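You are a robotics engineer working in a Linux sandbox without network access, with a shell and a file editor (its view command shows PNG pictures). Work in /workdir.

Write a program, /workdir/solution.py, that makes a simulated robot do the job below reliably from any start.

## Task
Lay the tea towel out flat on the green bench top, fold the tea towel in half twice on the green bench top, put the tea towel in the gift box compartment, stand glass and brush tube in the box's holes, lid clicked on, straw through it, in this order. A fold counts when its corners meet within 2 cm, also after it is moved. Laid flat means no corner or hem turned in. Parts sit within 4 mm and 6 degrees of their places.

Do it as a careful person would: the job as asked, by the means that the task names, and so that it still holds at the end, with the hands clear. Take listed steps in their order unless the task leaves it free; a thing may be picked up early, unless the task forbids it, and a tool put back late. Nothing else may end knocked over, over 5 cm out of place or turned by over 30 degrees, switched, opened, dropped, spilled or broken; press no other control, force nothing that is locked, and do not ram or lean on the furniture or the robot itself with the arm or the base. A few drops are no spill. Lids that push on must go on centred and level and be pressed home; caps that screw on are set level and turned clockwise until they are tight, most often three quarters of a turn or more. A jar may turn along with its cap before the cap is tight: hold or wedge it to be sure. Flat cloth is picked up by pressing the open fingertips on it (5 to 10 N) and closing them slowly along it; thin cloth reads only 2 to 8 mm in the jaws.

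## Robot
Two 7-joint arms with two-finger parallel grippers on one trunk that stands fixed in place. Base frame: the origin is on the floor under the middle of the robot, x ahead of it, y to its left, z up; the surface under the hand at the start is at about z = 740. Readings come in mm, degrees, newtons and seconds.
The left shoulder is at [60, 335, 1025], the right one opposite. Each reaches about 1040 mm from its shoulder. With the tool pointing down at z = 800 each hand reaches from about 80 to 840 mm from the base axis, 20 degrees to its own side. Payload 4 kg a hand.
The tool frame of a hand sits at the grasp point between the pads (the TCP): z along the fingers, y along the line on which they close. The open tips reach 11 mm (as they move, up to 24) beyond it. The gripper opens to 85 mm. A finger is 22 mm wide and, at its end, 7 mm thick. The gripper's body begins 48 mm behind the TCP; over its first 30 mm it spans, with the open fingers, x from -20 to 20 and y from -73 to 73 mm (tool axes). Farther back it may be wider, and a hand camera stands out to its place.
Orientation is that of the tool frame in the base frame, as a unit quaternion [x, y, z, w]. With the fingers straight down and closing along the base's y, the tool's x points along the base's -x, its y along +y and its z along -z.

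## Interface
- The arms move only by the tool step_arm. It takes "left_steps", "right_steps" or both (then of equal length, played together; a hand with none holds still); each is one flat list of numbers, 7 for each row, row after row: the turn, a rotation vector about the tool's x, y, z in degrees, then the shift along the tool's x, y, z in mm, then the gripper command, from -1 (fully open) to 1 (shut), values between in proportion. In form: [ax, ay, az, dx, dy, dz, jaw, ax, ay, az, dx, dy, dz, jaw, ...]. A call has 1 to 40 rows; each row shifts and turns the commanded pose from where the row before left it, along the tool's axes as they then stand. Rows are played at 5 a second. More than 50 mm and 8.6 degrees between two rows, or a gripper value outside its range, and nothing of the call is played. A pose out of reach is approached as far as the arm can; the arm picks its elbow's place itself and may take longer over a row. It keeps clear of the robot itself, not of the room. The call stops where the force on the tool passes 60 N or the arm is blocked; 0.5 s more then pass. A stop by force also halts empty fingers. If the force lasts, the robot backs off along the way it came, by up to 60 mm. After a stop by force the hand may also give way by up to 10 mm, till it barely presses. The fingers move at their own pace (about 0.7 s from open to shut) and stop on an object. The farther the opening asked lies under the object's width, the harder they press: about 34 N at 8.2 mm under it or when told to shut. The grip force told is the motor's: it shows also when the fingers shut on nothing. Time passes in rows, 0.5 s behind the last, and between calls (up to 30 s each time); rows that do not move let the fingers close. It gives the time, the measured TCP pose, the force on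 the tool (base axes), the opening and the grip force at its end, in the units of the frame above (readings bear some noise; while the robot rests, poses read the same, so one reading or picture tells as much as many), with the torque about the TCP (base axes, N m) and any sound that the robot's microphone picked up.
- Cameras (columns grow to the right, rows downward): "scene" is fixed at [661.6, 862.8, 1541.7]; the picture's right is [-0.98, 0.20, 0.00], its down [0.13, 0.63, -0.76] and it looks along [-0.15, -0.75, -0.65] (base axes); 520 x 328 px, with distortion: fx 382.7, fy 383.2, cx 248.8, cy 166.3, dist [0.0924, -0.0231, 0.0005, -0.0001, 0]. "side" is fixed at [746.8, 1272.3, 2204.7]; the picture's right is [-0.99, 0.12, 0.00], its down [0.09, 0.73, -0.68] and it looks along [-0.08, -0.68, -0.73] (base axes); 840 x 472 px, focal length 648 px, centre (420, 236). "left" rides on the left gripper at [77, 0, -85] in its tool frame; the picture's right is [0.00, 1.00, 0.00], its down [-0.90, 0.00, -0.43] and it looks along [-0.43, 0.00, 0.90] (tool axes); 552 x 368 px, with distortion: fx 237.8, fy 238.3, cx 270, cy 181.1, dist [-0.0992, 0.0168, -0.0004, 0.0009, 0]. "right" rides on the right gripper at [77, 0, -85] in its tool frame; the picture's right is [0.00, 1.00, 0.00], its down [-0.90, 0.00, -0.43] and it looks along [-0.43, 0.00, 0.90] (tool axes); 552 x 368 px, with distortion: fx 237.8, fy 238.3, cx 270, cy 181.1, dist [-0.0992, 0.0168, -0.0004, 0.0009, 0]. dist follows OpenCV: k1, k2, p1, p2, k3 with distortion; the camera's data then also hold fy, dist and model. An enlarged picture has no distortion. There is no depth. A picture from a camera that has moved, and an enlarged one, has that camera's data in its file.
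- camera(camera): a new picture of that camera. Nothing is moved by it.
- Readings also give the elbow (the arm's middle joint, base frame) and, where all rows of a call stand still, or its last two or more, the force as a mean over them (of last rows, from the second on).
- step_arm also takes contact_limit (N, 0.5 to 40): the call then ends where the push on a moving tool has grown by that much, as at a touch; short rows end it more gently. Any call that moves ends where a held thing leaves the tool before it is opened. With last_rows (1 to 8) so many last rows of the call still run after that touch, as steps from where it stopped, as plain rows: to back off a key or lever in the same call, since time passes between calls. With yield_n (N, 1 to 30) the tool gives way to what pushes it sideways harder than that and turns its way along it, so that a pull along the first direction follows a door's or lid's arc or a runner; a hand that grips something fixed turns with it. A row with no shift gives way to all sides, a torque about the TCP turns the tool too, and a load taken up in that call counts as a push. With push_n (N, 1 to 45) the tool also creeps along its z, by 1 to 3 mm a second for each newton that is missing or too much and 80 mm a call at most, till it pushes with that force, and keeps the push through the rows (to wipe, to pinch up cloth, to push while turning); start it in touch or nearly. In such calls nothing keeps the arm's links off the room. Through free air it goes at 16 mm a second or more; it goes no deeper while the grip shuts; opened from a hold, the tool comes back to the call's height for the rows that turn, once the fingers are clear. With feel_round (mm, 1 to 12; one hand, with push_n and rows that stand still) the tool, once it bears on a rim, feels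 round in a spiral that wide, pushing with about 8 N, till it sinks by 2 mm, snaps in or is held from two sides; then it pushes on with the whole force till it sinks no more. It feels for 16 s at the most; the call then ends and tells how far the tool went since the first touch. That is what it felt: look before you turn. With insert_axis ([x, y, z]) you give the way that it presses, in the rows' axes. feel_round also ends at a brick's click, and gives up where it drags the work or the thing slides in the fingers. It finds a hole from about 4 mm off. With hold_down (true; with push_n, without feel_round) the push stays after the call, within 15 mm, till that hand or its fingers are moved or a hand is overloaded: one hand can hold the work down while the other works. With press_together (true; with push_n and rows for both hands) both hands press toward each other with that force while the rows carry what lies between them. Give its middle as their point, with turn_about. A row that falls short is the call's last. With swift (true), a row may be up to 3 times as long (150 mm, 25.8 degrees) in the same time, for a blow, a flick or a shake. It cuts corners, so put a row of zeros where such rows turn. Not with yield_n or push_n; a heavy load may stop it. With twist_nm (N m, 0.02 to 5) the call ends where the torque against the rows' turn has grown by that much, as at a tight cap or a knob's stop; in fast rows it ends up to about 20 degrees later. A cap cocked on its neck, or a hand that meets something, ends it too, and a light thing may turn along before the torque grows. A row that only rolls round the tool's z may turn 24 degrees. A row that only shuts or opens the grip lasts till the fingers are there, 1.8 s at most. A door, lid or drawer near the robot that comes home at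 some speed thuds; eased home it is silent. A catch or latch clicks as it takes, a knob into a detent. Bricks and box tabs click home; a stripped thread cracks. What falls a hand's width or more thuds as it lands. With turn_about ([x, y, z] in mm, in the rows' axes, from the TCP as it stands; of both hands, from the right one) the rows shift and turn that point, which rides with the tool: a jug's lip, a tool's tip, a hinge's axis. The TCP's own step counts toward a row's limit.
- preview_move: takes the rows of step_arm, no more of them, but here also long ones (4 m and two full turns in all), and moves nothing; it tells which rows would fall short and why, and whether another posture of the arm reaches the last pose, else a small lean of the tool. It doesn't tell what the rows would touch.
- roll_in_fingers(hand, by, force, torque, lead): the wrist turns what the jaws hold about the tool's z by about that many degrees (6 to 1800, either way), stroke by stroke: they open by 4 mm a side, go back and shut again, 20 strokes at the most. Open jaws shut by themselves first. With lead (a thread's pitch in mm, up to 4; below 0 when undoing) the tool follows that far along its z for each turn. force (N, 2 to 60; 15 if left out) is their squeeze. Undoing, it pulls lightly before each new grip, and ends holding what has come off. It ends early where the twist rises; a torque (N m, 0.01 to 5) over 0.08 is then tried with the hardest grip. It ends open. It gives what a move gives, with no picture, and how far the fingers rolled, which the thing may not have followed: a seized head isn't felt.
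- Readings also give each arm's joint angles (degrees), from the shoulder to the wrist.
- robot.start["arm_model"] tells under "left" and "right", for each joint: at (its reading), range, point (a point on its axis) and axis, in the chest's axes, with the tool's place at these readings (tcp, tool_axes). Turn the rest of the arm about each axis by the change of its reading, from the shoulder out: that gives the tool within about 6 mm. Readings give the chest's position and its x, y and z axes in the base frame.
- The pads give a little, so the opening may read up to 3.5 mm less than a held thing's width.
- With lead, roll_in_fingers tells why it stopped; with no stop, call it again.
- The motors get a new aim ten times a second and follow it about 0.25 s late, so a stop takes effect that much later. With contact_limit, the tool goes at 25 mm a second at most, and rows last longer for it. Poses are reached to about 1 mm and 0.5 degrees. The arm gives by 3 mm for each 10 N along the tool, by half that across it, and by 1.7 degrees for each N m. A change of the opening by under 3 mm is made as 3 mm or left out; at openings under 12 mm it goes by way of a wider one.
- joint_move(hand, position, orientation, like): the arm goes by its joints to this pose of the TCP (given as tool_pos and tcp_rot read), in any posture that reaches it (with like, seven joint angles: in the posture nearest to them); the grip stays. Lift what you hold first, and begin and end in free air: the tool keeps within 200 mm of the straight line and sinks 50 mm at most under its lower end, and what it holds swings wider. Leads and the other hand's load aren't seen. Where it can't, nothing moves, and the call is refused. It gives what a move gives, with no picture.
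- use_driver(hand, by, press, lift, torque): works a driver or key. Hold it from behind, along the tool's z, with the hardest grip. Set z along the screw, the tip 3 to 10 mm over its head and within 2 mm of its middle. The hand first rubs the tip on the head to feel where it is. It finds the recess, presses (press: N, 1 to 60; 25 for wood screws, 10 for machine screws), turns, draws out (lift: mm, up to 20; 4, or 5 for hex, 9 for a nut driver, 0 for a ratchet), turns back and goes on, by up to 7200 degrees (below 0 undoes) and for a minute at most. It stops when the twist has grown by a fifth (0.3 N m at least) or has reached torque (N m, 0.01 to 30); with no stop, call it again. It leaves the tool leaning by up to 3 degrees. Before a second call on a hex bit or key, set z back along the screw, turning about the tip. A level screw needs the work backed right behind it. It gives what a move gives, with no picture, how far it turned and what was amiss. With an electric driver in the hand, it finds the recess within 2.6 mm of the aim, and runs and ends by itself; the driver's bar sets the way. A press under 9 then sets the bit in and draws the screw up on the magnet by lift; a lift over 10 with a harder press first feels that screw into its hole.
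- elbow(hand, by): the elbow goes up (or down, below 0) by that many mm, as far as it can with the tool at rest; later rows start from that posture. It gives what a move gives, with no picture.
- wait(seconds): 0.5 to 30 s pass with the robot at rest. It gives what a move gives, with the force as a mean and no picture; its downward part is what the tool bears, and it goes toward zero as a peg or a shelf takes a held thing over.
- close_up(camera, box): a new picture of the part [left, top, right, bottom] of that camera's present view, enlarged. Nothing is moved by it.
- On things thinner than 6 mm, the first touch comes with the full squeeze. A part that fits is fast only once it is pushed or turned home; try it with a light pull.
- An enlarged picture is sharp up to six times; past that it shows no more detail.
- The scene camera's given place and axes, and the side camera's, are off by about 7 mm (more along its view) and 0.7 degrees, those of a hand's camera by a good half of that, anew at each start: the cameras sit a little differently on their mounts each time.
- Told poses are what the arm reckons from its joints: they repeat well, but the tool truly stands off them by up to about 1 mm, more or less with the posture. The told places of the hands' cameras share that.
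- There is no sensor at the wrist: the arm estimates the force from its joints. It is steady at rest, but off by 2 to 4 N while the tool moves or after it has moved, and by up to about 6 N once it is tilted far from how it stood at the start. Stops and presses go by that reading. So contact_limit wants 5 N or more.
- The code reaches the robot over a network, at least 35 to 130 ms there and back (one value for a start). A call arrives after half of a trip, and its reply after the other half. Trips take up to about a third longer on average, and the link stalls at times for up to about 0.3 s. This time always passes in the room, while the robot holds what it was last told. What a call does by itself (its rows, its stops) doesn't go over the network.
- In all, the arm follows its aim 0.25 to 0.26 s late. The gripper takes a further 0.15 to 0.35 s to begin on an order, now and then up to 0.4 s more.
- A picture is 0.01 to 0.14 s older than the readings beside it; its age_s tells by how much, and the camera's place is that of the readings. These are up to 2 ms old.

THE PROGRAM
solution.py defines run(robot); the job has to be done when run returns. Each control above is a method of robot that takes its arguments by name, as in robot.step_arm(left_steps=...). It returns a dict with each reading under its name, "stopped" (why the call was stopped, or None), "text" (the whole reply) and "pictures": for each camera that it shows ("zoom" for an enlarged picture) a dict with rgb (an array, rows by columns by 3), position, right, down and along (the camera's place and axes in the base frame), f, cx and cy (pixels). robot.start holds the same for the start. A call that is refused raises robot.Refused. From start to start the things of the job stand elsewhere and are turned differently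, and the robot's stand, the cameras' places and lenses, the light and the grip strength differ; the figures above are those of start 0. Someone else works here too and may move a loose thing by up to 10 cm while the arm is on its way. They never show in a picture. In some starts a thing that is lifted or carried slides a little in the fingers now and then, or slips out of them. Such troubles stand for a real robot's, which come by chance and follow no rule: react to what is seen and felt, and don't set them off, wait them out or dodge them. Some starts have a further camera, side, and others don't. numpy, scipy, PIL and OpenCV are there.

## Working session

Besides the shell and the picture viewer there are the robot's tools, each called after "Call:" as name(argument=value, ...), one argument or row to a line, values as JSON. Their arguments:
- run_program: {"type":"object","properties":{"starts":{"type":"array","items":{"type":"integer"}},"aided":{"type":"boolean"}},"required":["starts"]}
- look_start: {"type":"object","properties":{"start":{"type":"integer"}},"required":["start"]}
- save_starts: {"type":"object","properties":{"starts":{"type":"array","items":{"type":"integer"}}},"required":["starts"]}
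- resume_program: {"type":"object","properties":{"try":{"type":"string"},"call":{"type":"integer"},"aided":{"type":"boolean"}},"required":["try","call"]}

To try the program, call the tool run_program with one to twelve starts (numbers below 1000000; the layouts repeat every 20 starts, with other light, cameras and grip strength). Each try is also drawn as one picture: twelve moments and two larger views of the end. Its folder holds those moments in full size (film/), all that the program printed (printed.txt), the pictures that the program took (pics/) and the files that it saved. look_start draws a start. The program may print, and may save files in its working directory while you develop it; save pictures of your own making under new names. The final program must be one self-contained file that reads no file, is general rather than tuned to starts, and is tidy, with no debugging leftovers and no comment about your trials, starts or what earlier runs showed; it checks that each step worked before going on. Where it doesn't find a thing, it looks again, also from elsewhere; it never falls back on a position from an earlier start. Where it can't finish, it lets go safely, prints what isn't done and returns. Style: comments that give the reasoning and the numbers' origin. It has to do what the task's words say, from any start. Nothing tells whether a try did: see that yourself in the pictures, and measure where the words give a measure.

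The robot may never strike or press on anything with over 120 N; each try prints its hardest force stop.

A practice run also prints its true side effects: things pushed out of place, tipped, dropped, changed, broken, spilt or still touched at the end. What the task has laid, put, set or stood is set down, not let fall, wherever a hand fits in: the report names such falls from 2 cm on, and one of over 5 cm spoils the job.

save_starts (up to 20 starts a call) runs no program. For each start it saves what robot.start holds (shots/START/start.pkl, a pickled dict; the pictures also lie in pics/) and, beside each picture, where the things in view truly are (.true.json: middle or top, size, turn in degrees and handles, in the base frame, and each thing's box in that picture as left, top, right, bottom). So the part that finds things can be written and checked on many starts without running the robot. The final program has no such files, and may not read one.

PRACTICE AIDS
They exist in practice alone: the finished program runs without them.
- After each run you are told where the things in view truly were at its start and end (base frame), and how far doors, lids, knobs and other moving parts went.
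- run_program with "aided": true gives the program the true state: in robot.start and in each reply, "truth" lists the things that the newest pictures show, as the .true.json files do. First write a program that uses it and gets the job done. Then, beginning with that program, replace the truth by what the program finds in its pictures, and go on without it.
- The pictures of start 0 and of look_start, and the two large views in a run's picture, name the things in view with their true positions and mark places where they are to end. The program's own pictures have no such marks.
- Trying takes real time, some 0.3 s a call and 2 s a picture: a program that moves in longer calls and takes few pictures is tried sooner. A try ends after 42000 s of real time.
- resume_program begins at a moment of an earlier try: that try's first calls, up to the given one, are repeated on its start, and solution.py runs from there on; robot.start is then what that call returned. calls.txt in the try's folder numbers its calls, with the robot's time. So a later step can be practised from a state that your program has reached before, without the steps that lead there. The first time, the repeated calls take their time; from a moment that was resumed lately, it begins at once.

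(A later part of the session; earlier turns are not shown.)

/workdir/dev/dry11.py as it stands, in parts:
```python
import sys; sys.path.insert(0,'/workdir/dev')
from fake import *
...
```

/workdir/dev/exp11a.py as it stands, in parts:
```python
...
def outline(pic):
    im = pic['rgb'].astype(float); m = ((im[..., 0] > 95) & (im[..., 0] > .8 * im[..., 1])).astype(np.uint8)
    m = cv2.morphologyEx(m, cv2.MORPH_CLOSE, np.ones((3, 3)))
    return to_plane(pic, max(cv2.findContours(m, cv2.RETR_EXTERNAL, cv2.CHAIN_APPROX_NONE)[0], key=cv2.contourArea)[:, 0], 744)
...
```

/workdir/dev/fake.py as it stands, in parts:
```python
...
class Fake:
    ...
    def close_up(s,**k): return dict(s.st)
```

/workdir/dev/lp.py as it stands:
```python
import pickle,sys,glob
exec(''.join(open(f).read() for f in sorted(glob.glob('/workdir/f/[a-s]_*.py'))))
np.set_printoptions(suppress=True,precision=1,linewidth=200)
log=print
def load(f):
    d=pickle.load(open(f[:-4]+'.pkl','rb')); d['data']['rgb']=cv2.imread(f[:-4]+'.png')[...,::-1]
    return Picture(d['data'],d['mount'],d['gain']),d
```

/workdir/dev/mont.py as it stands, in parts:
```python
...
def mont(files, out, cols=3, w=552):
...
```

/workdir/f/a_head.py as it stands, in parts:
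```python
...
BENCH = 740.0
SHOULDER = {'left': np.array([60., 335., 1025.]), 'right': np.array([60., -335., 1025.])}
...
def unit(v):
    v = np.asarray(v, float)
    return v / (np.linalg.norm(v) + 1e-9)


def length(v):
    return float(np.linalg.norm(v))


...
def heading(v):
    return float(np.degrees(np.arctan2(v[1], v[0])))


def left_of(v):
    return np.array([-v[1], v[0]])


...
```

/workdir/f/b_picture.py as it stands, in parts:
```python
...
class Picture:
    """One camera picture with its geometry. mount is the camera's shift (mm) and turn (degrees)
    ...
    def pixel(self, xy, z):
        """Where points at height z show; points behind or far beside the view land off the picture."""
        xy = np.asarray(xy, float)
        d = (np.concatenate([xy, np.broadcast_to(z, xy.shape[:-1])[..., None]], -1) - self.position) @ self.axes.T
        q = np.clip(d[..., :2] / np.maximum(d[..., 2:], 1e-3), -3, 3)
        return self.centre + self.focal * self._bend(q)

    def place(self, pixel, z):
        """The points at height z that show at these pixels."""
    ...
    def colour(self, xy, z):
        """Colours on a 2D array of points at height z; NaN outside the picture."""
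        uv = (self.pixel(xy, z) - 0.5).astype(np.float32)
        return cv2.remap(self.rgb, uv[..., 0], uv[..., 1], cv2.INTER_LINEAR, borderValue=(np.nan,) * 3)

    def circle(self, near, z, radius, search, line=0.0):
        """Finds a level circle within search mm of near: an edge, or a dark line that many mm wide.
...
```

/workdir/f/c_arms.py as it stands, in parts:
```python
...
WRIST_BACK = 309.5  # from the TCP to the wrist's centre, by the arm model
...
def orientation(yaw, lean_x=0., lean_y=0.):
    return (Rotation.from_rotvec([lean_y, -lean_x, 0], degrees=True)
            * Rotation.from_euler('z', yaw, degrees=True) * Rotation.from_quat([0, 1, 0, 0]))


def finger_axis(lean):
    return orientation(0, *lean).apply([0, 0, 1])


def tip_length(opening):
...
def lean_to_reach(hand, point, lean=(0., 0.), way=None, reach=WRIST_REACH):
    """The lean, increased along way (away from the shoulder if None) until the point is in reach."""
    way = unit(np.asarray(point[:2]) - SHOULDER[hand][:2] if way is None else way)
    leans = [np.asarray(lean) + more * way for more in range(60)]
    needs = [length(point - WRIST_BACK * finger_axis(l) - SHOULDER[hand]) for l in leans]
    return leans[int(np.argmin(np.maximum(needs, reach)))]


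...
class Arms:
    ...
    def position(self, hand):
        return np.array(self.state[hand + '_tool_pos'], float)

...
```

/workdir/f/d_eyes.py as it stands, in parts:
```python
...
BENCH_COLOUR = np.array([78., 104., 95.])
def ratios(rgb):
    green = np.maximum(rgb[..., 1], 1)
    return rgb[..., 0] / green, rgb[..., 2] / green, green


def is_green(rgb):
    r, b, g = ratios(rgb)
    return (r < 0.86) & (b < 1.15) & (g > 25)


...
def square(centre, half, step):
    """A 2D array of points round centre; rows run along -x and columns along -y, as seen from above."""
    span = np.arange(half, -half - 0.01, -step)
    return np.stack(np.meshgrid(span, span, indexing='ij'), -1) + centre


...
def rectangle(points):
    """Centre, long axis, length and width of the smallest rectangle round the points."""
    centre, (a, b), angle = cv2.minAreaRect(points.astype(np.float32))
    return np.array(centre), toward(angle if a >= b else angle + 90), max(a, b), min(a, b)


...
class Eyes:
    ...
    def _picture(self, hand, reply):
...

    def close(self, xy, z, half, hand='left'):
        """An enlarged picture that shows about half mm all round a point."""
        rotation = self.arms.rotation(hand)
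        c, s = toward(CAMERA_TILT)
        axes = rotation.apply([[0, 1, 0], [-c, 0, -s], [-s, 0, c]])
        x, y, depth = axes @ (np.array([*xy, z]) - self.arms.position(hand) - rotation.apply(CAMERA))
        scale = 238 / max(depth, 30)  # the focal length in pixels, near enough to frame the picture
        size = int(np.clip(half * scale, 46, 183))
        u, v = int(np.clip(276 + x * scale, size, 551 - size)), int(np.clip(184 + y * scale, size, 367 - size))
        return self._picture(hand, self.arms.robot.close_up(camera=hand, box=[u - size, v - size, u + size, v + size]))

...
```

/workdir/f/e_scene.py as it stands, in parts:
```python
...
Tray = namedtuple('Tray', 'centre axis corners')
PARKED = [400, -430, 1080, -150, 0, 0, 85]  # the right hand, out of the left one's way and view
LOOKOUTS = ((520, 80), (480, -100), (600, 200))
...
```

View /workdir/v/m.png

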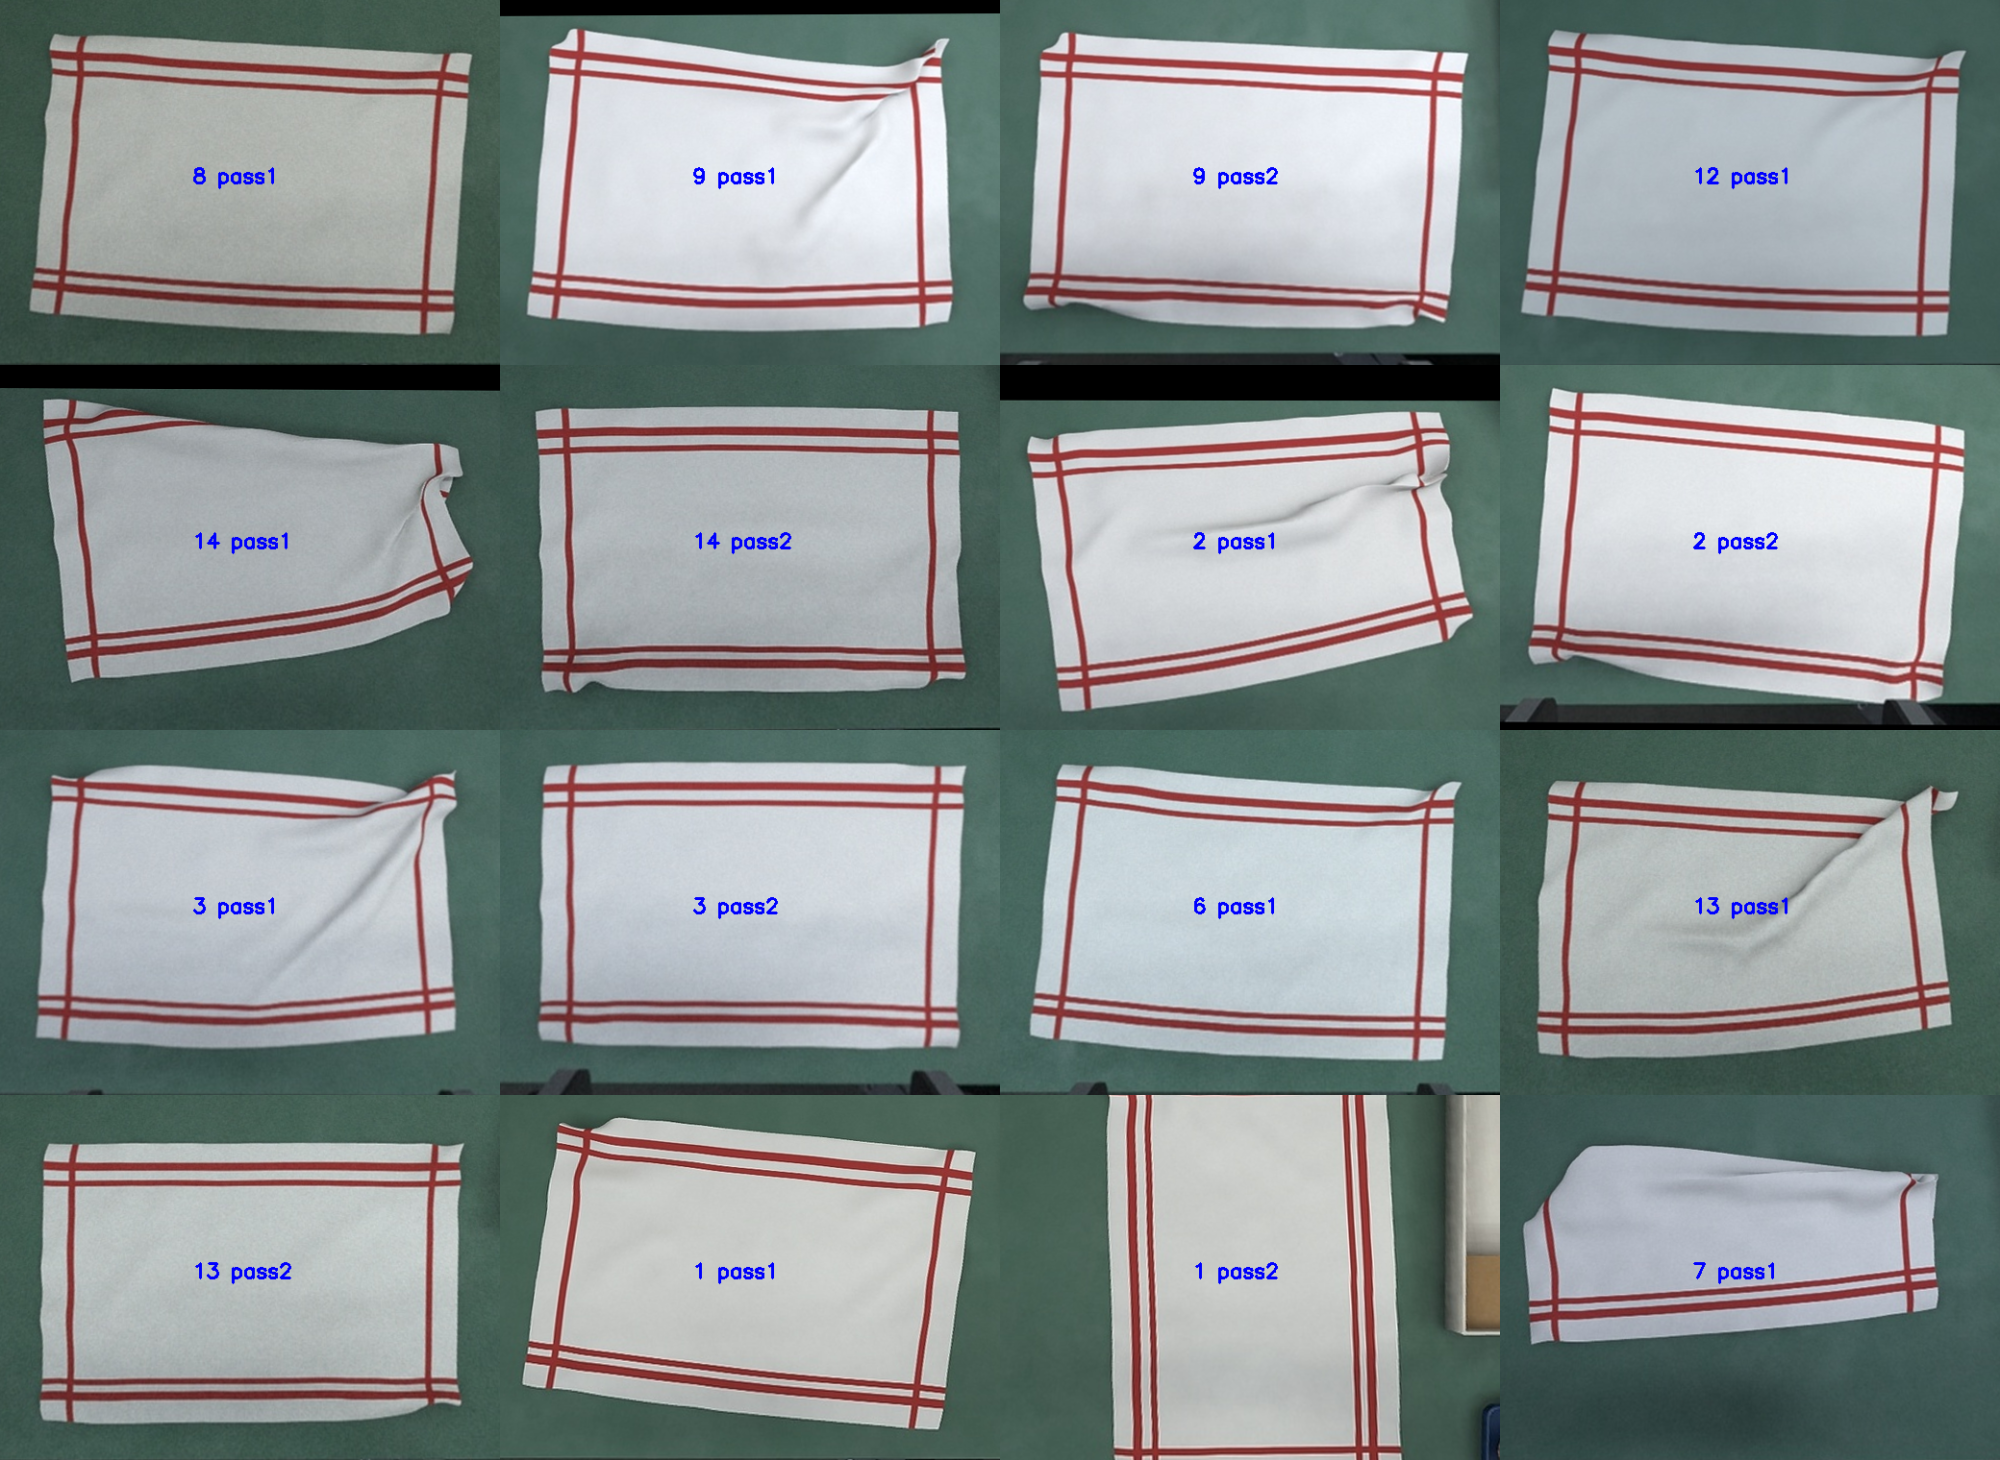

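```bash
cd /workdir; python3 - <<'E'
import json,glob,numpy as np,cv2
for s in range(20):
    T={}
    for f in glob.glob(f'shots/{s}/pics/*.true.json'):
        d=json.load(open(f)); d=d if isinstance(d,list) else d.get('things',d)
        for t in d: T[t['name']]=t
    K,B,R=T['gift box compartment'],T['gift box'],T['narrow parts tray']
    C=np.array(K['top'][:2]); ax=C-B['centre'][:2]
    ymax = lambda b: b['centre'][1] + b['size'][0] / 2 * abs(np.sin(np.radians(b['yaw']))) + b['size'][1] / 2 * abs(np.cos(np.radians(b['yaw'])))
    g=lambda n: np.round(T[n]['centre'][:2]).astype(int).tolist() if n in T else None
    bt=T['green bench top']
    print(s,'C',C.round().astype(int).tolist(),'axis',round(np.degrees(np.arctan2(ax[1],ax[0]))),'ymax',round(ymax(B)),round(ymax(R)),'tray',g('narrow parts tray'),round(R['yaw']),'straw',g('short steel straw'),'glass',g('gift glass'),'lid',g('dark gift lid'),'towel',g('tea towel'),'bench',bt['top'],bt['size'],bt['yaw'])
print(cv2.imread(sorted(glob.glob('runs/021_start111/s*calib.png'))[0]).shape)
E
cat runs/015_start6/log.txt | cut -c1-220 | tail -32; tail -5 runs/015_start6/solution.py
```

```text
0 C [529, -76] axis -93 ymax 120 95 tray [297, -46] -89 straw [298, -98] glass [297, -28] lid [295, 54] towel [381, 438] bench [630.0, 230.0, 740.0] [1250.0, 800.0] 90.0
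1 C [624, -17] axis 0 ymax 128 92 tray [313, -49] -91 straw [313, -101] glass [314, -31] lid [314, 51] towel [424, 399] bench [630.0, 230.0, 740.0] [1250.0, 800.0] 90.0
2 C [649, 102] axis 44 ymax 285 159 tray [304, 17] -93 straw [301, -35] glass [305, 35] lid [309, 117] towel [440, 440] bench [630.0, 280.0, 740.0] [1250.0, 800.0] 90.0
3 C [601, 103] axis 103 ymax 247 78 tray [291, -62] -90 straw [291, -114] glass [291, -44] lid [291, 38] towel [375, 412] bench [630.0, 230.0, 740.0] [1250.0, 800.0] 90.0
4 C [653, -5] axis -71 ymax 218 77 tray [366, -64] -91 straw [365, -117] glass [366, -46] lid [368, 35] towel [502, 482] bench [680.0, 280.0, 740.0] [1250.0, 800.0] 90.0
5 C [575, -30] axis -92 ymax 161 91 tray [305, -52] -94 straw [301, -104] glass [306, -34] lid [312, 47] towel [401, 485] bench [630.0, 280.0, 740.0] [1250.0, 800.0] 90.0
6 C [581, 8] axis -63 ymax 238 98 tray [302, -43] -89 straw [303, -95] glass [302, -25] lid [301, 57] towel [412, 457] bench [630.0, 280.0, 740.0] [1250.0, 800.0] 90.0
7 C [587, -70] axis -82 ymax 134 89 tray [300, -52] -91 straw [299, -104] glass [300, -34] lid [302, 48] towel [439, 398] bench [630.0, 230.0, 740.0] [1250.0, 800.0] 90.0
8 C [709, 21] axis 11 ymax 185 64 tray [317, -77] -89 straw [318, -129] glass [317, -59] lid [315, 23] towel [455, 444] bench [630.0, 230.0, 740.0] [1250.0, 800.0] 90.0
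9 C [547, 77] axis 93 ymax 198 26 tray [324, -114] -90 straw [325, -166] glass [324, -96] lid [324, -14] towel [489, 417] bench [630.0, 230.0, 740.0] [1250.0, 800.0] 90.0
10 C [537, -181] axis -93 ymax 15 91 tray [303, -51] -88 straw [305, -103] glass [303, -33] lid [300, 49] towel [373, 376] bench [630.0, 230.0, 740.0] [1250.0, 800.0] 90.0
11 C [594, 78] axis 114 ymax 241 46 tray [300, -96] -88 straw [302, -148] glass [300, -78] lid [297, 4] towel [402, 439] bench [630.0, 230.0, 740.0] [1250.0, 800.0] 90.0
12 C [568, -44] axis -72 ymax 177 51 tray [297, -91] -88 straw [299, -143] glass [297, -73] lid [293, 9] towel [459, 380] bench [630.0, 230.0, 740.0] [1250.0, 800.0] 90.0
13 C [566, 19] axis -104 ymax 235 149 tray [314, 7] -88 straw [315, -45] glass [313, 25] lid [311, 107] towel [399, 420] bench [630.0, 280.0, 740.0] [1250.0, 800.0] 90.0
14 C [565, 40] axis 114 ymax 203 82 tray [308, -62] -84 straw [313, -114] glass [306, -44] lid [297, 37] towel [418, 414] bench [630.0, 230.0, 740.0] [1250.0, 800.0] 90.0
15 C [587, 130] axis 92 ymax 249 58 tray [339, -82] -90 straw [340, -134] glass [339, -64] lid [339, 18] towel [411, 395] bench [630.0, 230.0, 740.0] [1250.0, 800.0] 90.0
16 C [551, 123] axis 87 ymax 247 58 tray [298, -84] -93 straw [295, -135] glass [299, -66] lid [304, 16] towel [469, 420] bench [630.0, 230.0, 740.0] [1250.0, 800.0] 90.0
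17 C [573, -38] axis -81 ymax 171 64 tray [305, -79] -86 straw [309, -131] glass [304, -61] lid [298, 21] towel [469, 459] bench [630.0, 230.0, 740.0] [1250.0, 800.0] 90.0
18 C [581, -46] axis -69 ymax 181 98 tray [301, -44] -87 straw [304, -96] glass [300, -26] lid [295, 56] towel [416, 418] bench [630.0, 230.0, 740.0] [1250.0, 800.0] 90.0
19 C [578, 47] axis -87 ymax 240 168 tray [304, 26] -93 straw [301, -26] glass [304, 44] lid [309, 126] towel [481, 544] bench [630.0, 330.0, 740.0] [1250.0, 800.0] 90.0
(372, 552, 3)
PINCH f2 left OK W 46 lean [0, 0] F 8.2 w 3.5 6.4 Fxy [0.2, -0.2] dt 2.5
   f2_held [[457, 712, 741], [456, 703, 744], [482, 310, 747], [477, 313, 743]] tips [[405, 506, 765], [400, 93, 990]]
   lay [[249, 660, 741], [266, 675, 744], [290, 688, 741], [296, 627, 741]] tips [[469, 640, 755], [400, 93, 990]]
LAY plain max 61 along/across [[12, 9], [-3, 26], [-36, -21], [26, -15]] z [4, 1, 1, 1]
   hang [[203, 648, 585], [188, 673, 606], [205, 683, 604], [219, 627, 602]] tips [[191, 641, 814], [400, 93, 990]]
   lay [[248, 674, 741], [269, 687, 747], [265, 698, 741], [248, 665, 741]] tips [[469, 640, 755], [400, 93, 990]]
LAY edge max 37 along/across [[6, -12], [-7, 10], [-16, 9], [17, -7]] z [7, 1, 1, 1]
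   lay [[245, 666, 741], [268, 686, 748], [267, 703, 741], [243, 658, 741]] tips [[469, 640, 755], [400, 93, 990]]
LAY high max 51 along/across [[8, -12], [-12, 11], [-20, 13], [25, -11]] z [8, 1, 1, 1]
   hang [[199, 654, 582], [188, 678, 606], [204, 696, 602], [208, 645, 582]] tips [[191, 641, 814], [400, 93, 990]]
   lay [[246, 674, 741], [268, 689, 747], [265, 700, 741], [244, 667, 741]] tips [[470, 640, 755], [400, 93, 990]]
LAY edge max 39 along/across [[7, -12], [-8, 10], [-16, 12], [18, -9]] z [7, 1, 1, 1]
fold2 t 142.3 real 474
   towel [[246, 674, 741], [268, 689, 747], [265, 700, 741], [244, 667, 741]] open 0.27 top 774.0 sides [27, 12, 39, 7] diag 32 33
FOLD2 max 39 along/across [[7, -12], [-8, 10], [-16, 12], [18, -9]] z [7, 1, 1, 1]
pull2 F [0.3, 0.3, 3.0] [3.9, -1.6, 2.4]
pulled2 t 150.6 real 524
   towel [[193, 629, 733], [204, 652, 747], [198, 661, 737], [195, 622, 733]] open 0.28 top 774.0 sides [29, 14, 39, 7] diag 32 34
PULLED2 max 39 along/across [[5, -12], [-7, 10], [-14, 13], [16, -12]] z [7, -7, -7, -3]
   k2_before [[193, 629, 733], [204, 652, 747], [198, 661, 737], [195, 622, 733]] tip [189.4, 640.2, 727.1]
   k2_under [[193, 629, 733], [204, 652, 747], [198, 661, 737], [195, 622, 733]] tip [243.7, 639.7, 727.8]
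CLAMP k2 w 4.9 35.7 F [2.5, 0.3, 4.4] q [-126, 63, -21, 125, -61, 38, 85]
   k2_shut [[196, 628, 769], [205, 651, 763], [202, 661, 763], [197, 621, 766]] tip [227.0, 639.0, 748.2]
CLAMPED2 max 40 along/across [[11, -5], [-12, 4], [-19, 3], [21, -2]] z [23, 29, 26, 23]
   c_hang [[762, -15, 1024], [769, 6, 1013], [769, 17, 1014], [761, -22, 1023]] tips [[777, -9, 989], [399, -330, 1040]]
   c_laid [[477, 22, 795], [487, 44, 787], [487, 55, 788], [477, 15, 793]] tip [501.6, 30.1, 766.6]
box t 181.9 real 808
   towel [[456, 20, 746], [471, 42, 750], [463, 53, 745], [456, 13, 745]] open 0.27 top 775.0 sides [26, 14, 40, 7] diag 33 33
BOX max 40 along/across [[5, -13], [-8, 10], [-15, 13], [18, -11]] z [10, 6, 5, 5]
    A = Arms(robot); r = robot.camera(camera='left'); T = truth(r); T.update(truth(robot.camera(camera='scene'))); T.update(truth(robot.camera(camera='right'))); XE = 230.
    A.at['left'][3] = 180
    CFG.update(W2=46, th2=1.5, across=.5, lays=['plain', 'edge', 'high', 'edge'], diag=34, over=34, off=40)
    c = np.array(T['tea towel']['own_corners'])
    carry(A, *fold2(A, c, np.array([1., 0])), T)
```

```bash
cd /workdir
python3 - <<'E'
import re
p='f/c_arms.py'; s=open(p).read()
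s=s.replace('''def finger_axis(lean):
    return orientation(0, *lean).apply([0, 0, 1])
''','''def finger_axis(lean):
    angle = np.radians(np.linalg.norm(lean, axis=-1, keepdims=True))
    return np.concatenate([np.radians(lean) * np.sinc(angle / np.pi), -np.cos(angle)], -1)
''')
s=s.replace('''    leans = [np.asarray(lean) + more * way for more in range(60)]
    needs = [length(point - WRIST_BACK * finger_axis(l) - SHOULDER[hand]) for l in leans]
''','''    leans = np.asarray(lean) + np.arange(0, 60, 0.5)[:, None] * way
    needs = np.linalg.norm(point - WRIST_BACK * finger_axis(leans) - SHOULDER[hand], axis=1)
''')
open(p,'w').write(s)
p='f/d_eyes.py'; s=open(p).read()
s=s.replace('''    def close(self, xy, z, half, hand='left'):''','''    def ahead(self, hand='left'):
        """An enlarged picture of the part of the view that lies clear of the fingers."""
        return self._picture(hand, self.arms.robot.close_up(camera=hand, box=[85, 0, 465, 226]))

    def close(self, xy, z, half, hand='left'):''')
open(p,'w').write(s)
E
cat > f/f_towel.py <<'E'
# ---------------------------------------------------------------- seeing the towel
# The towel is white with red stripes, a double one along each long hem and a single one along each
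# short hem. Its size is as measured when it lies flat.

LONG, SHORT = 435., 290.
CLOTH_TOP = BENCH + 3


def is_cloth(rgb):
    return (ratios(rgb)[0] > 0.87) & (rgb[..., 0] > 85)


def is_red(rgb):
    r, b, _ = ratios(rgb)
    return (r > 1.4) & (b > 0.8)


def bench_edge(picture):
    """The x of the bench's near edge to the left of the robot, where dark floor turns into green; or None."""
    grid = square(np.array([270., 660.]), 130, 0.5)[::-1]
    colours = picture.colour(grid, BENCH)
    green = is_green(colours) & (colours[..., 1] > 0.75 * BENCH_COLOUR[1])
    floor = ~green & (colours[..., 0] < 90)
    steps = cv2.blur(green.astype(np.float32), (1, 21), anchor=(0, 0)) * cv2.blur(floor.astype(np.float32), (1, 21), anchor=(0, 20))
    found = grid[steps.argmax(0), 0, 0][steps.max(0) > 0.7]
    return float(np.median(found)) if len(found) > 60 else None


class Towel:
    """The towel as one picture shows it: the bright patch with the most red in it, laid on a grid."""
    STEP = 1.5

    def __init__(self, picture, centre, nearest_x, box=None, z=CLOTH_TOP):
        self.grid = square(np.asarray(centre, float), 390, self.STEP)
        colours = picture.colour(self.grid, z)
        bright = (is_cloth(colours) & (self.grid[..., 0] > nearest_x)).astype(np.uint8)
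        if box:  # as white as the towel: blot out its foot and its rim
            both = np.vstack([box.corners, picture.place(picture.pixel(box.corners, BOX_RIM), z)])
            hull = cv2.convexHull(np.int32(self._index(both)[:, ::-1]))
            cv2.polylines(cv2.fillConvexPoly(bright, hull, 0), [hull], True, 0, 12)
        bright = cv2.morphologyEx(bright, cv2.MORPH_CLOSE, np.ones((3, 3)))
        count, labels = cv2.connectedComponents(bright)
        reds = np.bincount(labels[is_red(colours)], minlength=count + 1)[1:]
        self.seen = reds.max() * self.STEP ** 2 > 300
        if not self.seen:
            return
        border = max(cv2.findContours((labels == 1 + reds.argmax()).astype(np.uint8), cv2.RETR_EXTERNAL,
                                      cv2.CHAIN_APPROX_NONE)[0], key=len)
        self.cloth = cv2.fillPoly(np.zeros_like(bright), [border], 1) > 0
        self.red = is_red(colours) & self.cloth
        self.outline = self.grid[border[:, 0, 1], border[:, 0, 0]]
        self.whole = not np.isnan(colours[cv2.dilate(self.cloth.astype(np.uint8), np.ones((7, 7))) > 0]).any()
        self.area = self.cloth.sum() * self.STEP ** 2
        self.centre, self.axis, self.long, self.wide = rectangle(self.outline)

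    def _index(self, points):
        return np.round((self.grid[0, 0] - points) / self.STEP).astype(int)

    def _cloth_round(self, point, radius):
        points = self.grid[self.cloth]
        return points[np.linalg.norm(points - point, axis=1) < radius]

    def farthest(self, way):
        return self.outline[np.argmax(self.outline @ way)]

    def tongue(self, allowed):
        """The sharpest of the allowed points of the outline, which is mostly a corner, and the way it points."""
        disc = np.linalg.norm(square(0, 60, self.STEP), axis=-1) < 60
        share = cv2.filter2D(self.cloth.astype(np.float32), -1, disc / disc.sum(), borderType=cv2.BORDER_CONSTANT)
        tip = self.outline[np.argmin(share[tuple(self._index(self.outline).T)] + ~allowed(self.outline))]
        return tip, self.pointing(tip)

    def pointing(self, tip):
        return unit(tip - self._cloth_round(tip, 60).mean(0))

    def corners(self, along):
        """For a rectangular outline whose length lies about along: the corners at its rear end, right and
        left, then those at its front end, left and right."""
        axis = self.axis * np.sign(self.axis @ along)
        return np.array([self.farthest(a * axis + b * left_of(axis)) for a, b in ((-1, -1), (-1, 1), (1, 1), (1, -1))])

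    def corner_patch(self, corner):
        """The area of the white patch that the stripes cut off at a corner. It shrinks if the corner is
        turned in, and it is lost if the stripes do not cross there."""
        _, labels, stats, middles = cv2.connectedComponentsWithStats((self.cloth & ~self.red).astype(np.uint8), connectivity=4)
        areas = stats[:, cv2.CC_STAT_AREA] * self.STEP ** 2
        near = np.linalg.norm(middles[:, ::-1] - self._index(corner), axis=1) * self.STEP < 22
        return float(max(areas[near & (areas < 900)], default=0))


E
sed -i 's/^PARKED = /BOX_RIM = BENCH + 40\nPARKED = /' f/e_scene.py
cat > dev/ttowel.py <<'E'
exec(open('/workdir/dev/lp.py').read())
import json,os
sys.path.insert(0,'/workdir/dev'); import mont
def old(f):
    d=json.load(open(f[:-4]+'.json')); d['rgb']=cv2.imread(f)[...,::-1]; c=np.array(d['corners'])
    rgb=d['rgb'][::3,::3].astype(float); b=rgb[is_green(rgb)&(rgb[...,1]>45)]
    return Picture(d,gain=BENCH_COLOUR/np.median(b,axis=0)),c
def draw(p,t,pts=(),c=(),text='',half=None):
    im=np.nan_to_num(p.colour(t.grid,743)).clip(0,255).astype(np.uint8)[...,::-1].copy()
    for q in t._index(t.outline): im[q[0],q[1]]=(255,0,0)
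    for q in c: cv2.circle(im,tuple(int(v) for v in t._index(np.array(q[:2]))[::-1]),3,(0,255,0),-1)
    for q in pts: cv2.circle(im,tuple(int(v) for v in t._index(np.array(q))[::-1]),7,(0,255,255),1)
    m=t._index(t.centre); h=half or 180; im=np.pad(im,((h,h),(h,h),(0,0)))[m[0]:m[0]+2*h,m[1]:m[1]+2*h].copy()
    cv2.putText(im,text,(3,14),0,0.45,(0,255,255),1); return im
E
cat > /tmp/t1.py <<'E'
exec(open('/workdir/dev/ttowel.py').read())
ims=[];seen=set()
for f in sorted(glob.glob('/workdir/runs/0*/s01_heap.jpg'))[::-1]:
    s=f.split('start')[1].split('/')[0]
    if s in seen or not os.path.exists(f[:-4]+'.json'): continue
    seen.add(s); p,c=old(f); t=Towel(p,p.position[:2],230)
    tip,d=t.tongue(lambda P: np.linalg.norm(P-[60,335],axis=1)>280)
    i=np.argmin(np.linalg.norm(c[:,:2]-tip,axis=1)); print(s,tip,round(heading(d)),i,c[i,:2]-tip,c[i,2],t.whole)
    ims.append(draw(p,t,[tip,tip-22*d],c,s,130))
mont.mont(ims,'/workdir/v/m.png',5,380)
for f in sorted(glob.glob('/workdir/runs/01[01]*/s*_pass*.jpg')):
    if not os.path.exists(f[:-4]+'.json'): continue
    p,c=old(f); t=Towel(p,p.position[:2],230); k=t.corners([0,1])
    print(f[14:],round(t.area/LONG/SHORT,2),[int(t.corner_patch(q)) for q in k],[int(length(k[i]-k[i-1])) for i in range(4)],[int(np.linalg.norm(c[:,:2]-q,axis=1).min()) for q in k],t.whole)
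E
python3 /tmp/t1.py
```

```text
9 [634.2 485.8] 22 0 [-5.2 -4.8] 751.0 True
8 [557. 553.] 44 0 [-4. -5.] 760.0 True
7 [555.9 500.7] 40 0 [-4.9 -3.7] 757.0 True
6 [369.5 315.6] -88 2 [-57.5  51.4] 741.0 True
5 [482.7 602.2] 61 0 [-1.7  0.8] 755.0 True
3 [508.2 489.8] 26 0 [-11.2  -0.8] 753.0 True
2 [387.6 298.6] -100 2 [-39.6  58.4] 741.0 True
14 [509.8 539.9] 48 0 [-0.8 -6.9] 757.0 True
13 [461.8 532.8] 75 0 [-5.8  2.2] 741.0 True
12 [598.5 462.8] 21 0 [-6.5 -7.8] 757.0 True
10 [434.3 504. ] 71 0 [-1.3 -2. ] 755.0 True
1 [547.1 508.9] 42 0 [-7.1 -1.9] 751.0 True
4 [617.8 586.3] 38 0 [-8.8 -3.3] 765.0 True
11 [498.3 542.4] 41 0 [-2.3 -1.4] 749.0 True
0 [489.  554.7] 41 0 [-11.   -7.7] 762.0 True
19 [616.8 626.3] 29 0 [-9.8 -2.3] 750.0 True
18 [507.5 539.8] 46 0 [-3.5 -6.8] 752.0 True
17 [602.6 541. ] 34 0 [-2.6 -3. ] 751.0 True
16 [586.  519.5] 34 0 [-4.   1.5] 766.0 True
15 [546.1 486.7] 34 0 [-6.1  2.3] 760.0 True
010_start0/s10_pass1.jpg 0.93 [0, 0, 0, 4] [401, 295, 435, 267] [17, 4, 3, 12] True
010_start0/s14_pass2.jpg 1.0 [0, 137, 0, 0] [427, 271, 436, 291] [3, 13, 7, 4] True
010_start1/s07_pass1.jpg 0.99 [0, 0, 0, 434] [426, 277, 432, 288] [7, 3, 5, 4] True
010_start1/s11_pass2.jpg 1.01 [0, 155, 4, 0] [438, 279, 439, 277] [5, 13, 12, 4] True
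010_start10/s07_pass1.jpg 0.97 [225, 0, 0, 400] [424, 272, 433, 287] [7, 3, 2, 4] True
010_start10/s11_pass2.jpg 1.02 [0, 182, 0, 0] [436, 280, 433, 289] [4, 14, 1, 4] True
010_start11/s10_pass1.jpg 0.53 [564, 0, 0, 0] [456, 254, 279, 147] [10, 46, 105, 31] True
010_start11/s14_pass2.jpg 0.7 [630, 0, 308, 2] [377, 279, 352, 232] [4, 17, 1, 40] True
010_start11/s18_pass3.jpg 0.88 [0, 0, 2, 0] [421, 290, 435, 217] [3, 4, 1, 40] True
010_start11/s22_pass4.jpg 0.97 [0, 481, 531, 261] [442, 256, 432, 276] [6, 12, 2, 21] True
010_start2/s10_pass1.jpg 1.0 [0, 0, 0, 582] [423, 279, 436, 295] [7, 7, 3, 13] True
010_start2/s14_pass2.jpg 0.98 [0, 0, 0, 0] [434, 260, 430, 291] [6, 5, 3, 9] True
010_start2/s18_pass3.jpg 1.0 [0, 0, 0, 0] [430, 279, 433, 283] [8, 5, 1, 20] True
010_start2/s22_pass4.jpg 0.98 [0, 0, 0, 0] [434, 264, 432, 290] [5, 3, 2, 11] True
010_start3/s07_pass1.jpg 0.97 [0, 0, 0, 2] [408, 272, 432, 283] [33, 6, 9, 4] True
010_start3/s11_pass2.jpg 0.93 [0, 0, 0, 0] [432, 282, 424, 267] [9, 14, 8, 4] True
010_start3/s15_pass3.jpg 1.01 [0, 0, 0, 220] [433, 289, 435, 274] [12, 8, 10, 10] True
010_start3/s19_pass4.jpg 0.98 [0, 0, 0, 4] [435, 273, 432, 289] [10, 11, 7, 7] True
010_start4/s10_pass1.jpg 1.02 [0, 0, 0, 0] [435, 291, 433, 287] [13, 5, 5, 2] True
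010_start4/s14_pass2.jpg 0.97 [0, 0, 0, 0] [441, 241, 426, 292] [10, 14, 5, 5] True
010_start4/s18_pass3.jpg 1.02 [0, 0, 0, 0] [432, 290, 436, 284] [13, 6, 6, 2] True
010_start4/s22_pass4.jpg 0.89 [0, 0, 0, 0] [439, 205, 430, 276] [32, 29, 17, 2] True
010_start5/s07_pass1.jpg 0.93 [436, 0, 0, 445] [414, 252, 424, 279] [0, 15, 8, 5] True
010_start5/s11_pass2.jpg 0.94 [553, 0, 0, 0] [423, 257, 432, 269] [2, 16, 11, 5] True
010_start5/s15_pass3.jpg 0.94 [477, 0, 0, 101] [417, 262, 428, 267] [1, 16, 7, 6] True
010_start5/s19_pass4.jpg 0.85 [0, 0, 0, 0] [437, 334, 426, 273] [147, 38, 6, 5] False
010_start6/s07_pass1.jpg 0.96 [0, 0, 0, 375] [418, 277, 421, 271] [4, 6, 3, 3] True
010_start6/s11_pass2.jpg 0.98 [0, 0, 0, 0] [421, 276, 426, 277] [6, 3, 6, 3] True
010_start7/s10_pass1.jpg 0.99 [0, 0, 0, 0] [418, 286, 432, 292] [2, 3, 2, 5] True
010_start7/s14_pass2.jpg 1.0 [0, 0, 492, 0] [433, 282, 430, 286] [3, 3, 3, 4] True
010_start8/s07_pass1.jpg 1.0 [0, 0, 0, 2] [426, 284, 435, 282] [3, 1, 0, 2] True
010_start8/s11_pass2.jpg 1.01 [0, 191, 481, 0] [436, 279, 439, 283] [4, 15, 5, 1] True
010_start9/s07_pass1.jpg 0.95 [0, 0, 0, 0] [399, 291, 438, 285] [2, 0, 4, 5] True
010_start9/s11_pass2.jpg 0.98 [0, 0, 139, 0] [432, 285, 435, 264] [1, 5, 9, 2] True
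010_start9/s15_pass3.jpg 1.02 [0, 0, 0, 0] [424, 286, 438, 285] [0, 1, 2, 3] True
010_start9/s19_pass4.jpg 1.02 [0, 0, 171, 0] [436, 277, 435, 276] [2, 8, 11, 2] True
011_start1/s06_pass1.jpg 1.01 [0, 0, 0, 301] [434, 288, 434, 269] [5, 4, 6, 15] True
011_start1/s09_pass2.jpg 1.02 [0, 0, 0, 591] [430, 297, 427, 288] [7, 4, 7, 7] True
011_start10/s06_pass1.jpg 1.01 [0, 0, 0, 0] [417, 292, 435, 287] [4, 4, 2, 3] True
011_start10/s09_pass2.jpg 1.02 [0, 0, 0, 0] [427, 295, 426, 288] [2, 2, 4, 2] True
011_start12/s06_pass1.jpg 1.03 [0, 0, 0, 0] [426, 296, 440, 294] [4, 2, 6, 7] True
011_start13/s06_pass1.jpg 0.89 [0, 0, 0, 0] [417, 241, 428, 282] [4, 2, 1, 2] True
011_start13/s09_pass2.jpg 0.99 [0, 0, 0, 508] [430, 271, 435, 285] [2, 10, 1, 3] True
011_start14/s06_pass1.jpg 0.8 [0, 0, 0, 810] [431, 169, 398, 292] [90, 34, 4, 7] True
011_start14/s09_pass2.jpg 1.02 [0, 252, 0, 0] [438, 276, 436, 289] [1, 13, 3, 8] True
011_start2/s06_pass1.jpg 0.92 [0, 0, 0, 441] [423, 216, 438, 286] [6, 16, 2, 5] True
011_start2/s09_pass2.jpg 1.0 [0, 0, 468, 0] [429, 275, 427, 282] [3, 4, 7, 3] True
011_start3/s06_pass1.jpg 0.94 [0, 0, 0, 0] [420, 268, 435, 270] [7, 7, 11, 16] True
011_start3/s09_pass2.jpg 1.02 [0, 0, 0, 0] [435, 291, 433, 280] [7, 7, 11, 8] True
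011_start5/s06_pass1.jpg 0.78 [0, 0, 0, 9] [412, 188, 416, 269] [46, 8, 7, 9] True
011_start5/s09_pass2.jpg 0.8 [0, 0, 0, 0] [409, 197, 418, 284] [49, 7, 9, 6] True
011_start6/s06_pass1.jpg 0.96 [0, 0, 0, 0] [412, 287, 428, 282] [1, 6, 4, 1] True
011_start7/s06_pass1.jpg 0.59 [0, 0, 0, 0] [379, 139, 421, 191] [91, 4, 1, 41] True
011_start8/s06_pass1.jpg 1.02 [0, 0, 0, 0] [434, 290, 437, 286] [2, 8, 0, 3] True
011_start9/s06_pass1.jpg 0.98 [0, 0, 0, 0] [412, 294, 435, 280] [7, 3, 3, 23] True
011_start9/s09_pass2.jpg 1.01 [0, 0, 409, 0] [441, 280, 433, 266] [2, 11, 7, 22] True
```

View /workdir/v/m.png

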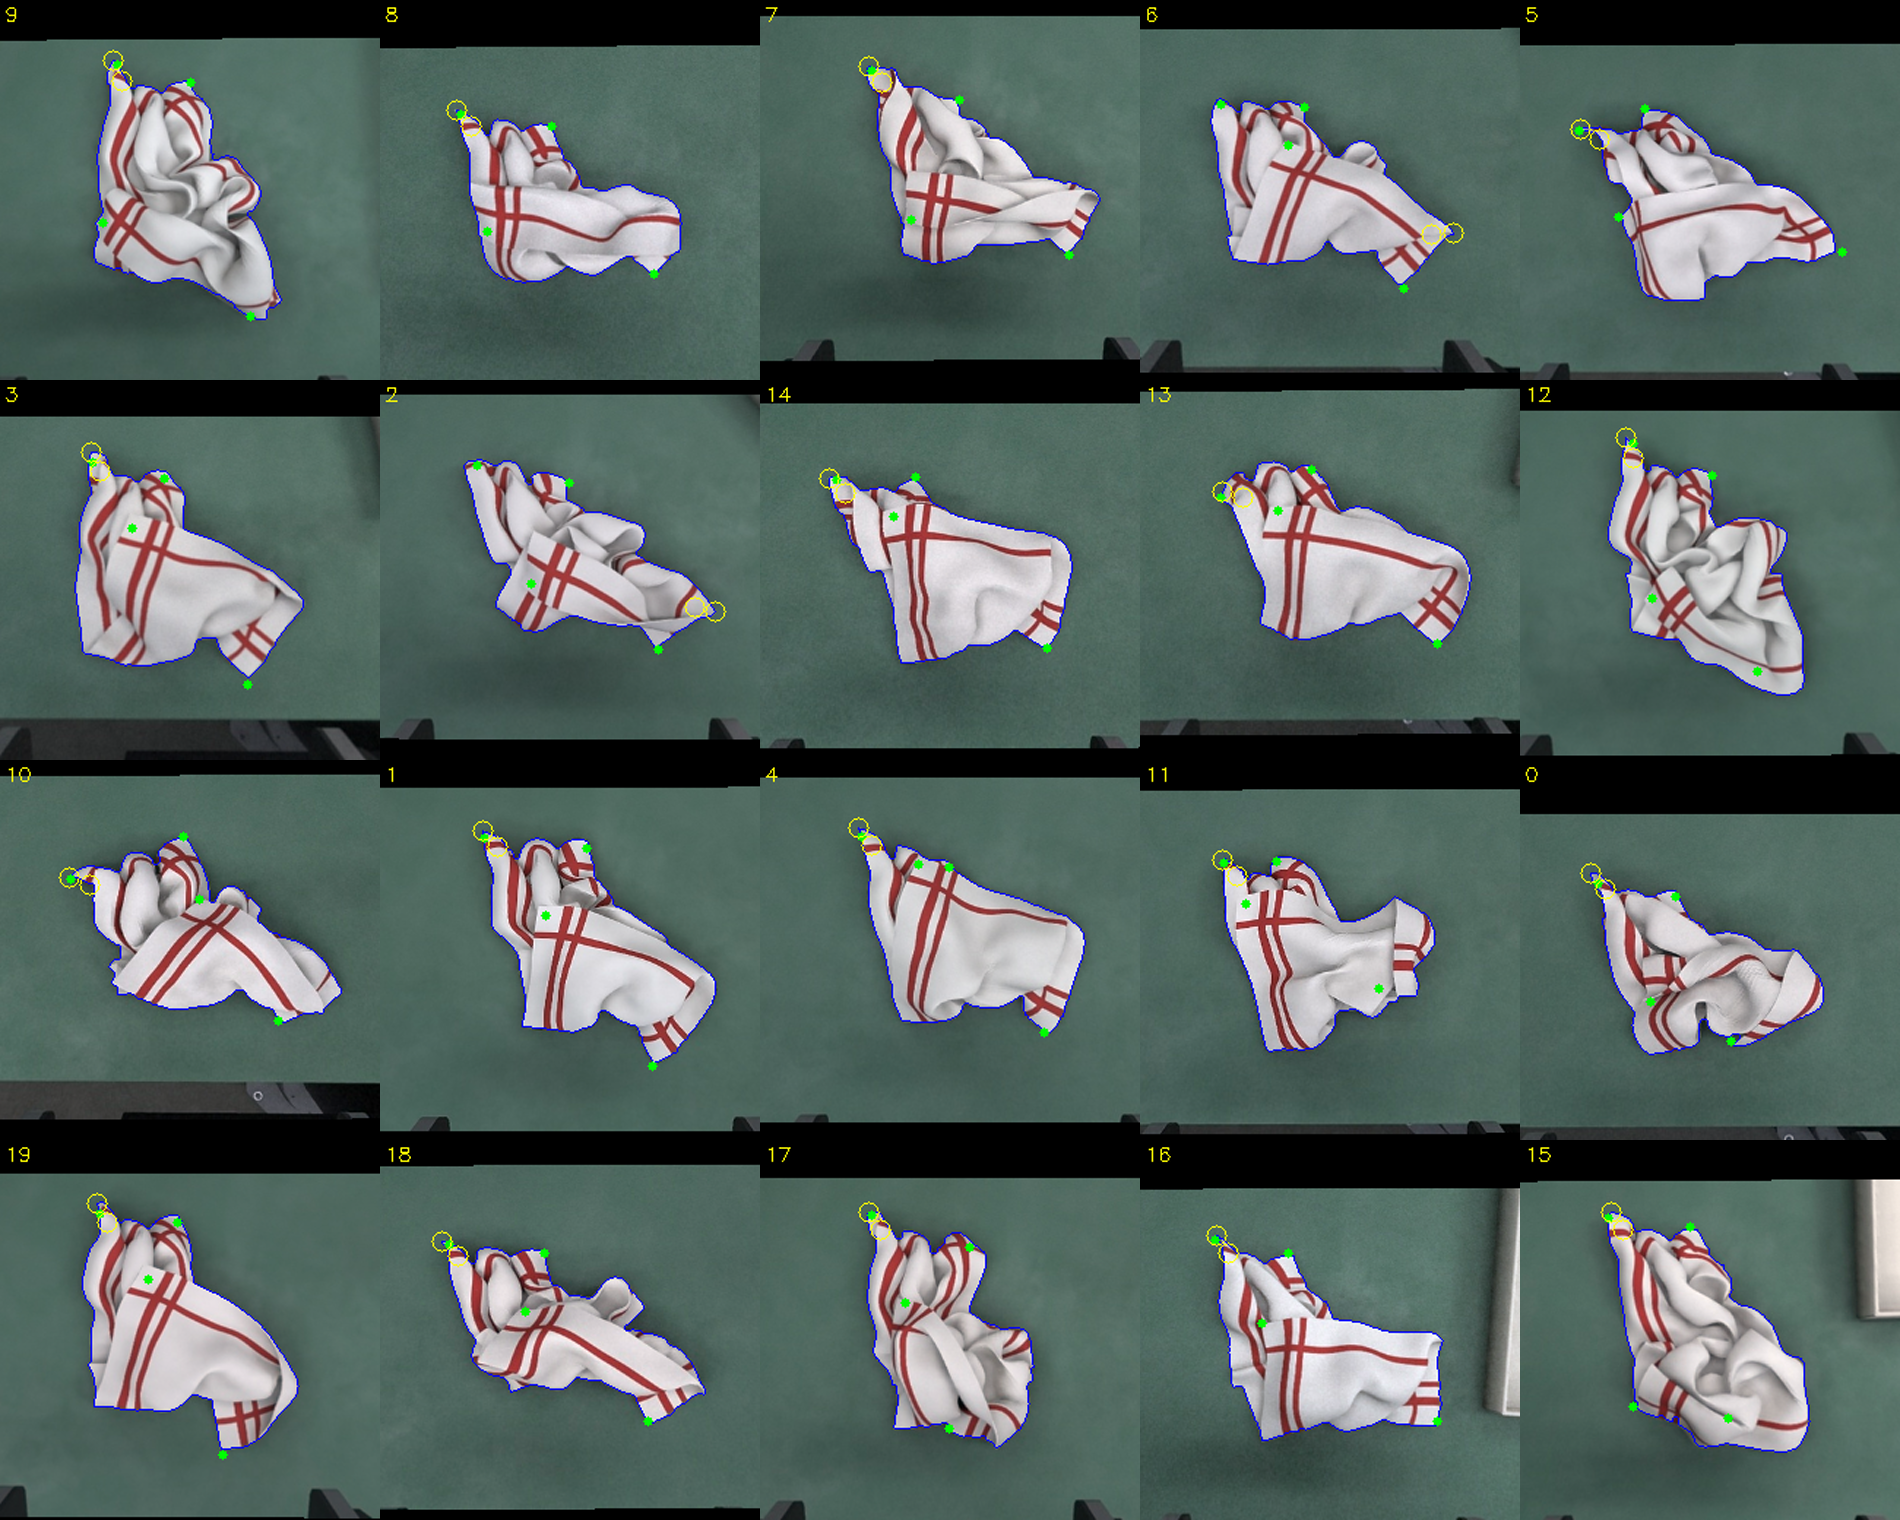

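```bash
cd /workdir; python3 - <<'E'
p='f/f_towel.py'; s=open(p).read()
s=s.replace('''        self.red = is_red(colours) & self.cloth
''','''        self.white = self.cloth & (colours[..., 1] > 0.72 * np.nanmedian(colours[self.cloth][:, 1])) & (ratios(colours)[0] < 1.15)
''')
s=s.replace("(self.cloth & ~self.red).astype(np.uint8)","self.white.astype(np.uint8)")
s=s.replace("disc = np.linalg.norm(square(0, 60, self.STEP), axis=-1) < 60","disc = np.linalg.norm(square(0, CFG.get('disc', 90), self.STEP), axis=-1) < CFG.get('disc', 90)")
open(p,'w').write(s)
E
cat > /tmp/t1.py <<'E'
exec(open('/workdir/dev/ttowel.py').read())
ims=[];seen=set()
for f in sorted(glob.glob('/workdir/runs/0*/s01_heap.jpg'))[::-1]:
    s=f.split('start')[1].split('/')[0]
    if s in seen or not os.path.exists(f[:-4]+'.json'): continue
    seen.add(s); p,c=old(f); t=Towel(p,p.position[:2],230,z=752); o=[]
    for CFG['disc'] in (60,75,90,105):
        tip,d=t.tongue(lambda P: np.linalg.norm(P-[60,335],axis=1)>280)
        i=np.argmin(np.linalg.norm(c[:,:2]-tip,axis=1)); o.append((int(i),int(length(c[i,:2]-tip))))
    print(s,o)
for f in sorted(glob.glob('/workdir/runs/01[01]*/s*_pass*.jpg')):
    if not os.path.exists(f[:-4]+'.json'): continue
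    p,c=old(f); t=Towel(p,p.position[:2],230); k=t.corners([0,1])
    if t.area/LONG/SHORT<0.95: continue
    a=[int(t.corner_patch(q)) for q in k]
    for q,v in zip(k,a):
        g=square(q+28*unit(t.centre-q),45,0.6); im=np.nan_to_num(p.colour(g,743)).clip(0,255).astype(np.uint8)[...,::-1].copy()
        j=np.argmin(np.linalg.norm(c[:,:2]-q,axis=1)); cv2.circle(im,tuple(int(x) for x in ((g[0,0]-c[j,:2])/0.6)[::-1]),3,(0,255,0),-1)
        cv2.putText(im,f'{v} z{c[j,2]-740:.0f}',(3,14),0,0.5,(255,0,0),2); ims.append((v,im))
ims.sort(key=lambda x:x[0]); mont.mont([i for v,i in ims],'/workdir/v/m.png',14,140)
E
python3 /tmp/t1.py
```

```text
9 [(0, 3), (0, 3), (0, 3), (2, 13)]
8 [(0, 2), (0, 2), (0, 2), (0, 2)]
7 [(0, 2), (0, 2), (0, 2), (0, 2)]
6 [(2, 76), (2, 76), (2, 74), (2, 74)]
5 [(0, 4), (0, 4), (0, 4), (0, 4)]
3 [(0, 8), (0, 8), (0, 8), (0, 8)]
2 [(2, 66), (0, 10), (2, 66), (2, 66)]
14 [(0, 3), (0, 3), (0, 3), (0, 3)]
13 [(0, 11), (0, 17), (0, 17), (0, 17)]
12 [(0, 5), (0, 5), (0, 5), (0, 5)]
10 [(0, 1), (0, 1), (0, 1), (2, 69)]
1 [(0, 4), (0, 4), (0, 4), (0, 4)]
4 [(0, 5), (0, 5), (0, 5), (0, 5)]
11 [(0, 1), (0, 1), (0, 1), (0, 1)]
0 [(0, 9), (0, 9), (0, 9), (0, 9)]
19 [(0, 6), (0, 6), (0, 6), (0, 6)]
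18 [(0, 3), (0, 3), (0, 3), (2, 62)]
17 [(0, 2), (0, 2), (0, 2), (0, 2)]
16 [(0, 4), (0, 4), (0, 4), (0, 4)]
15 [(0, 4), (0, 4), (0, 4), (0, 4)]
```

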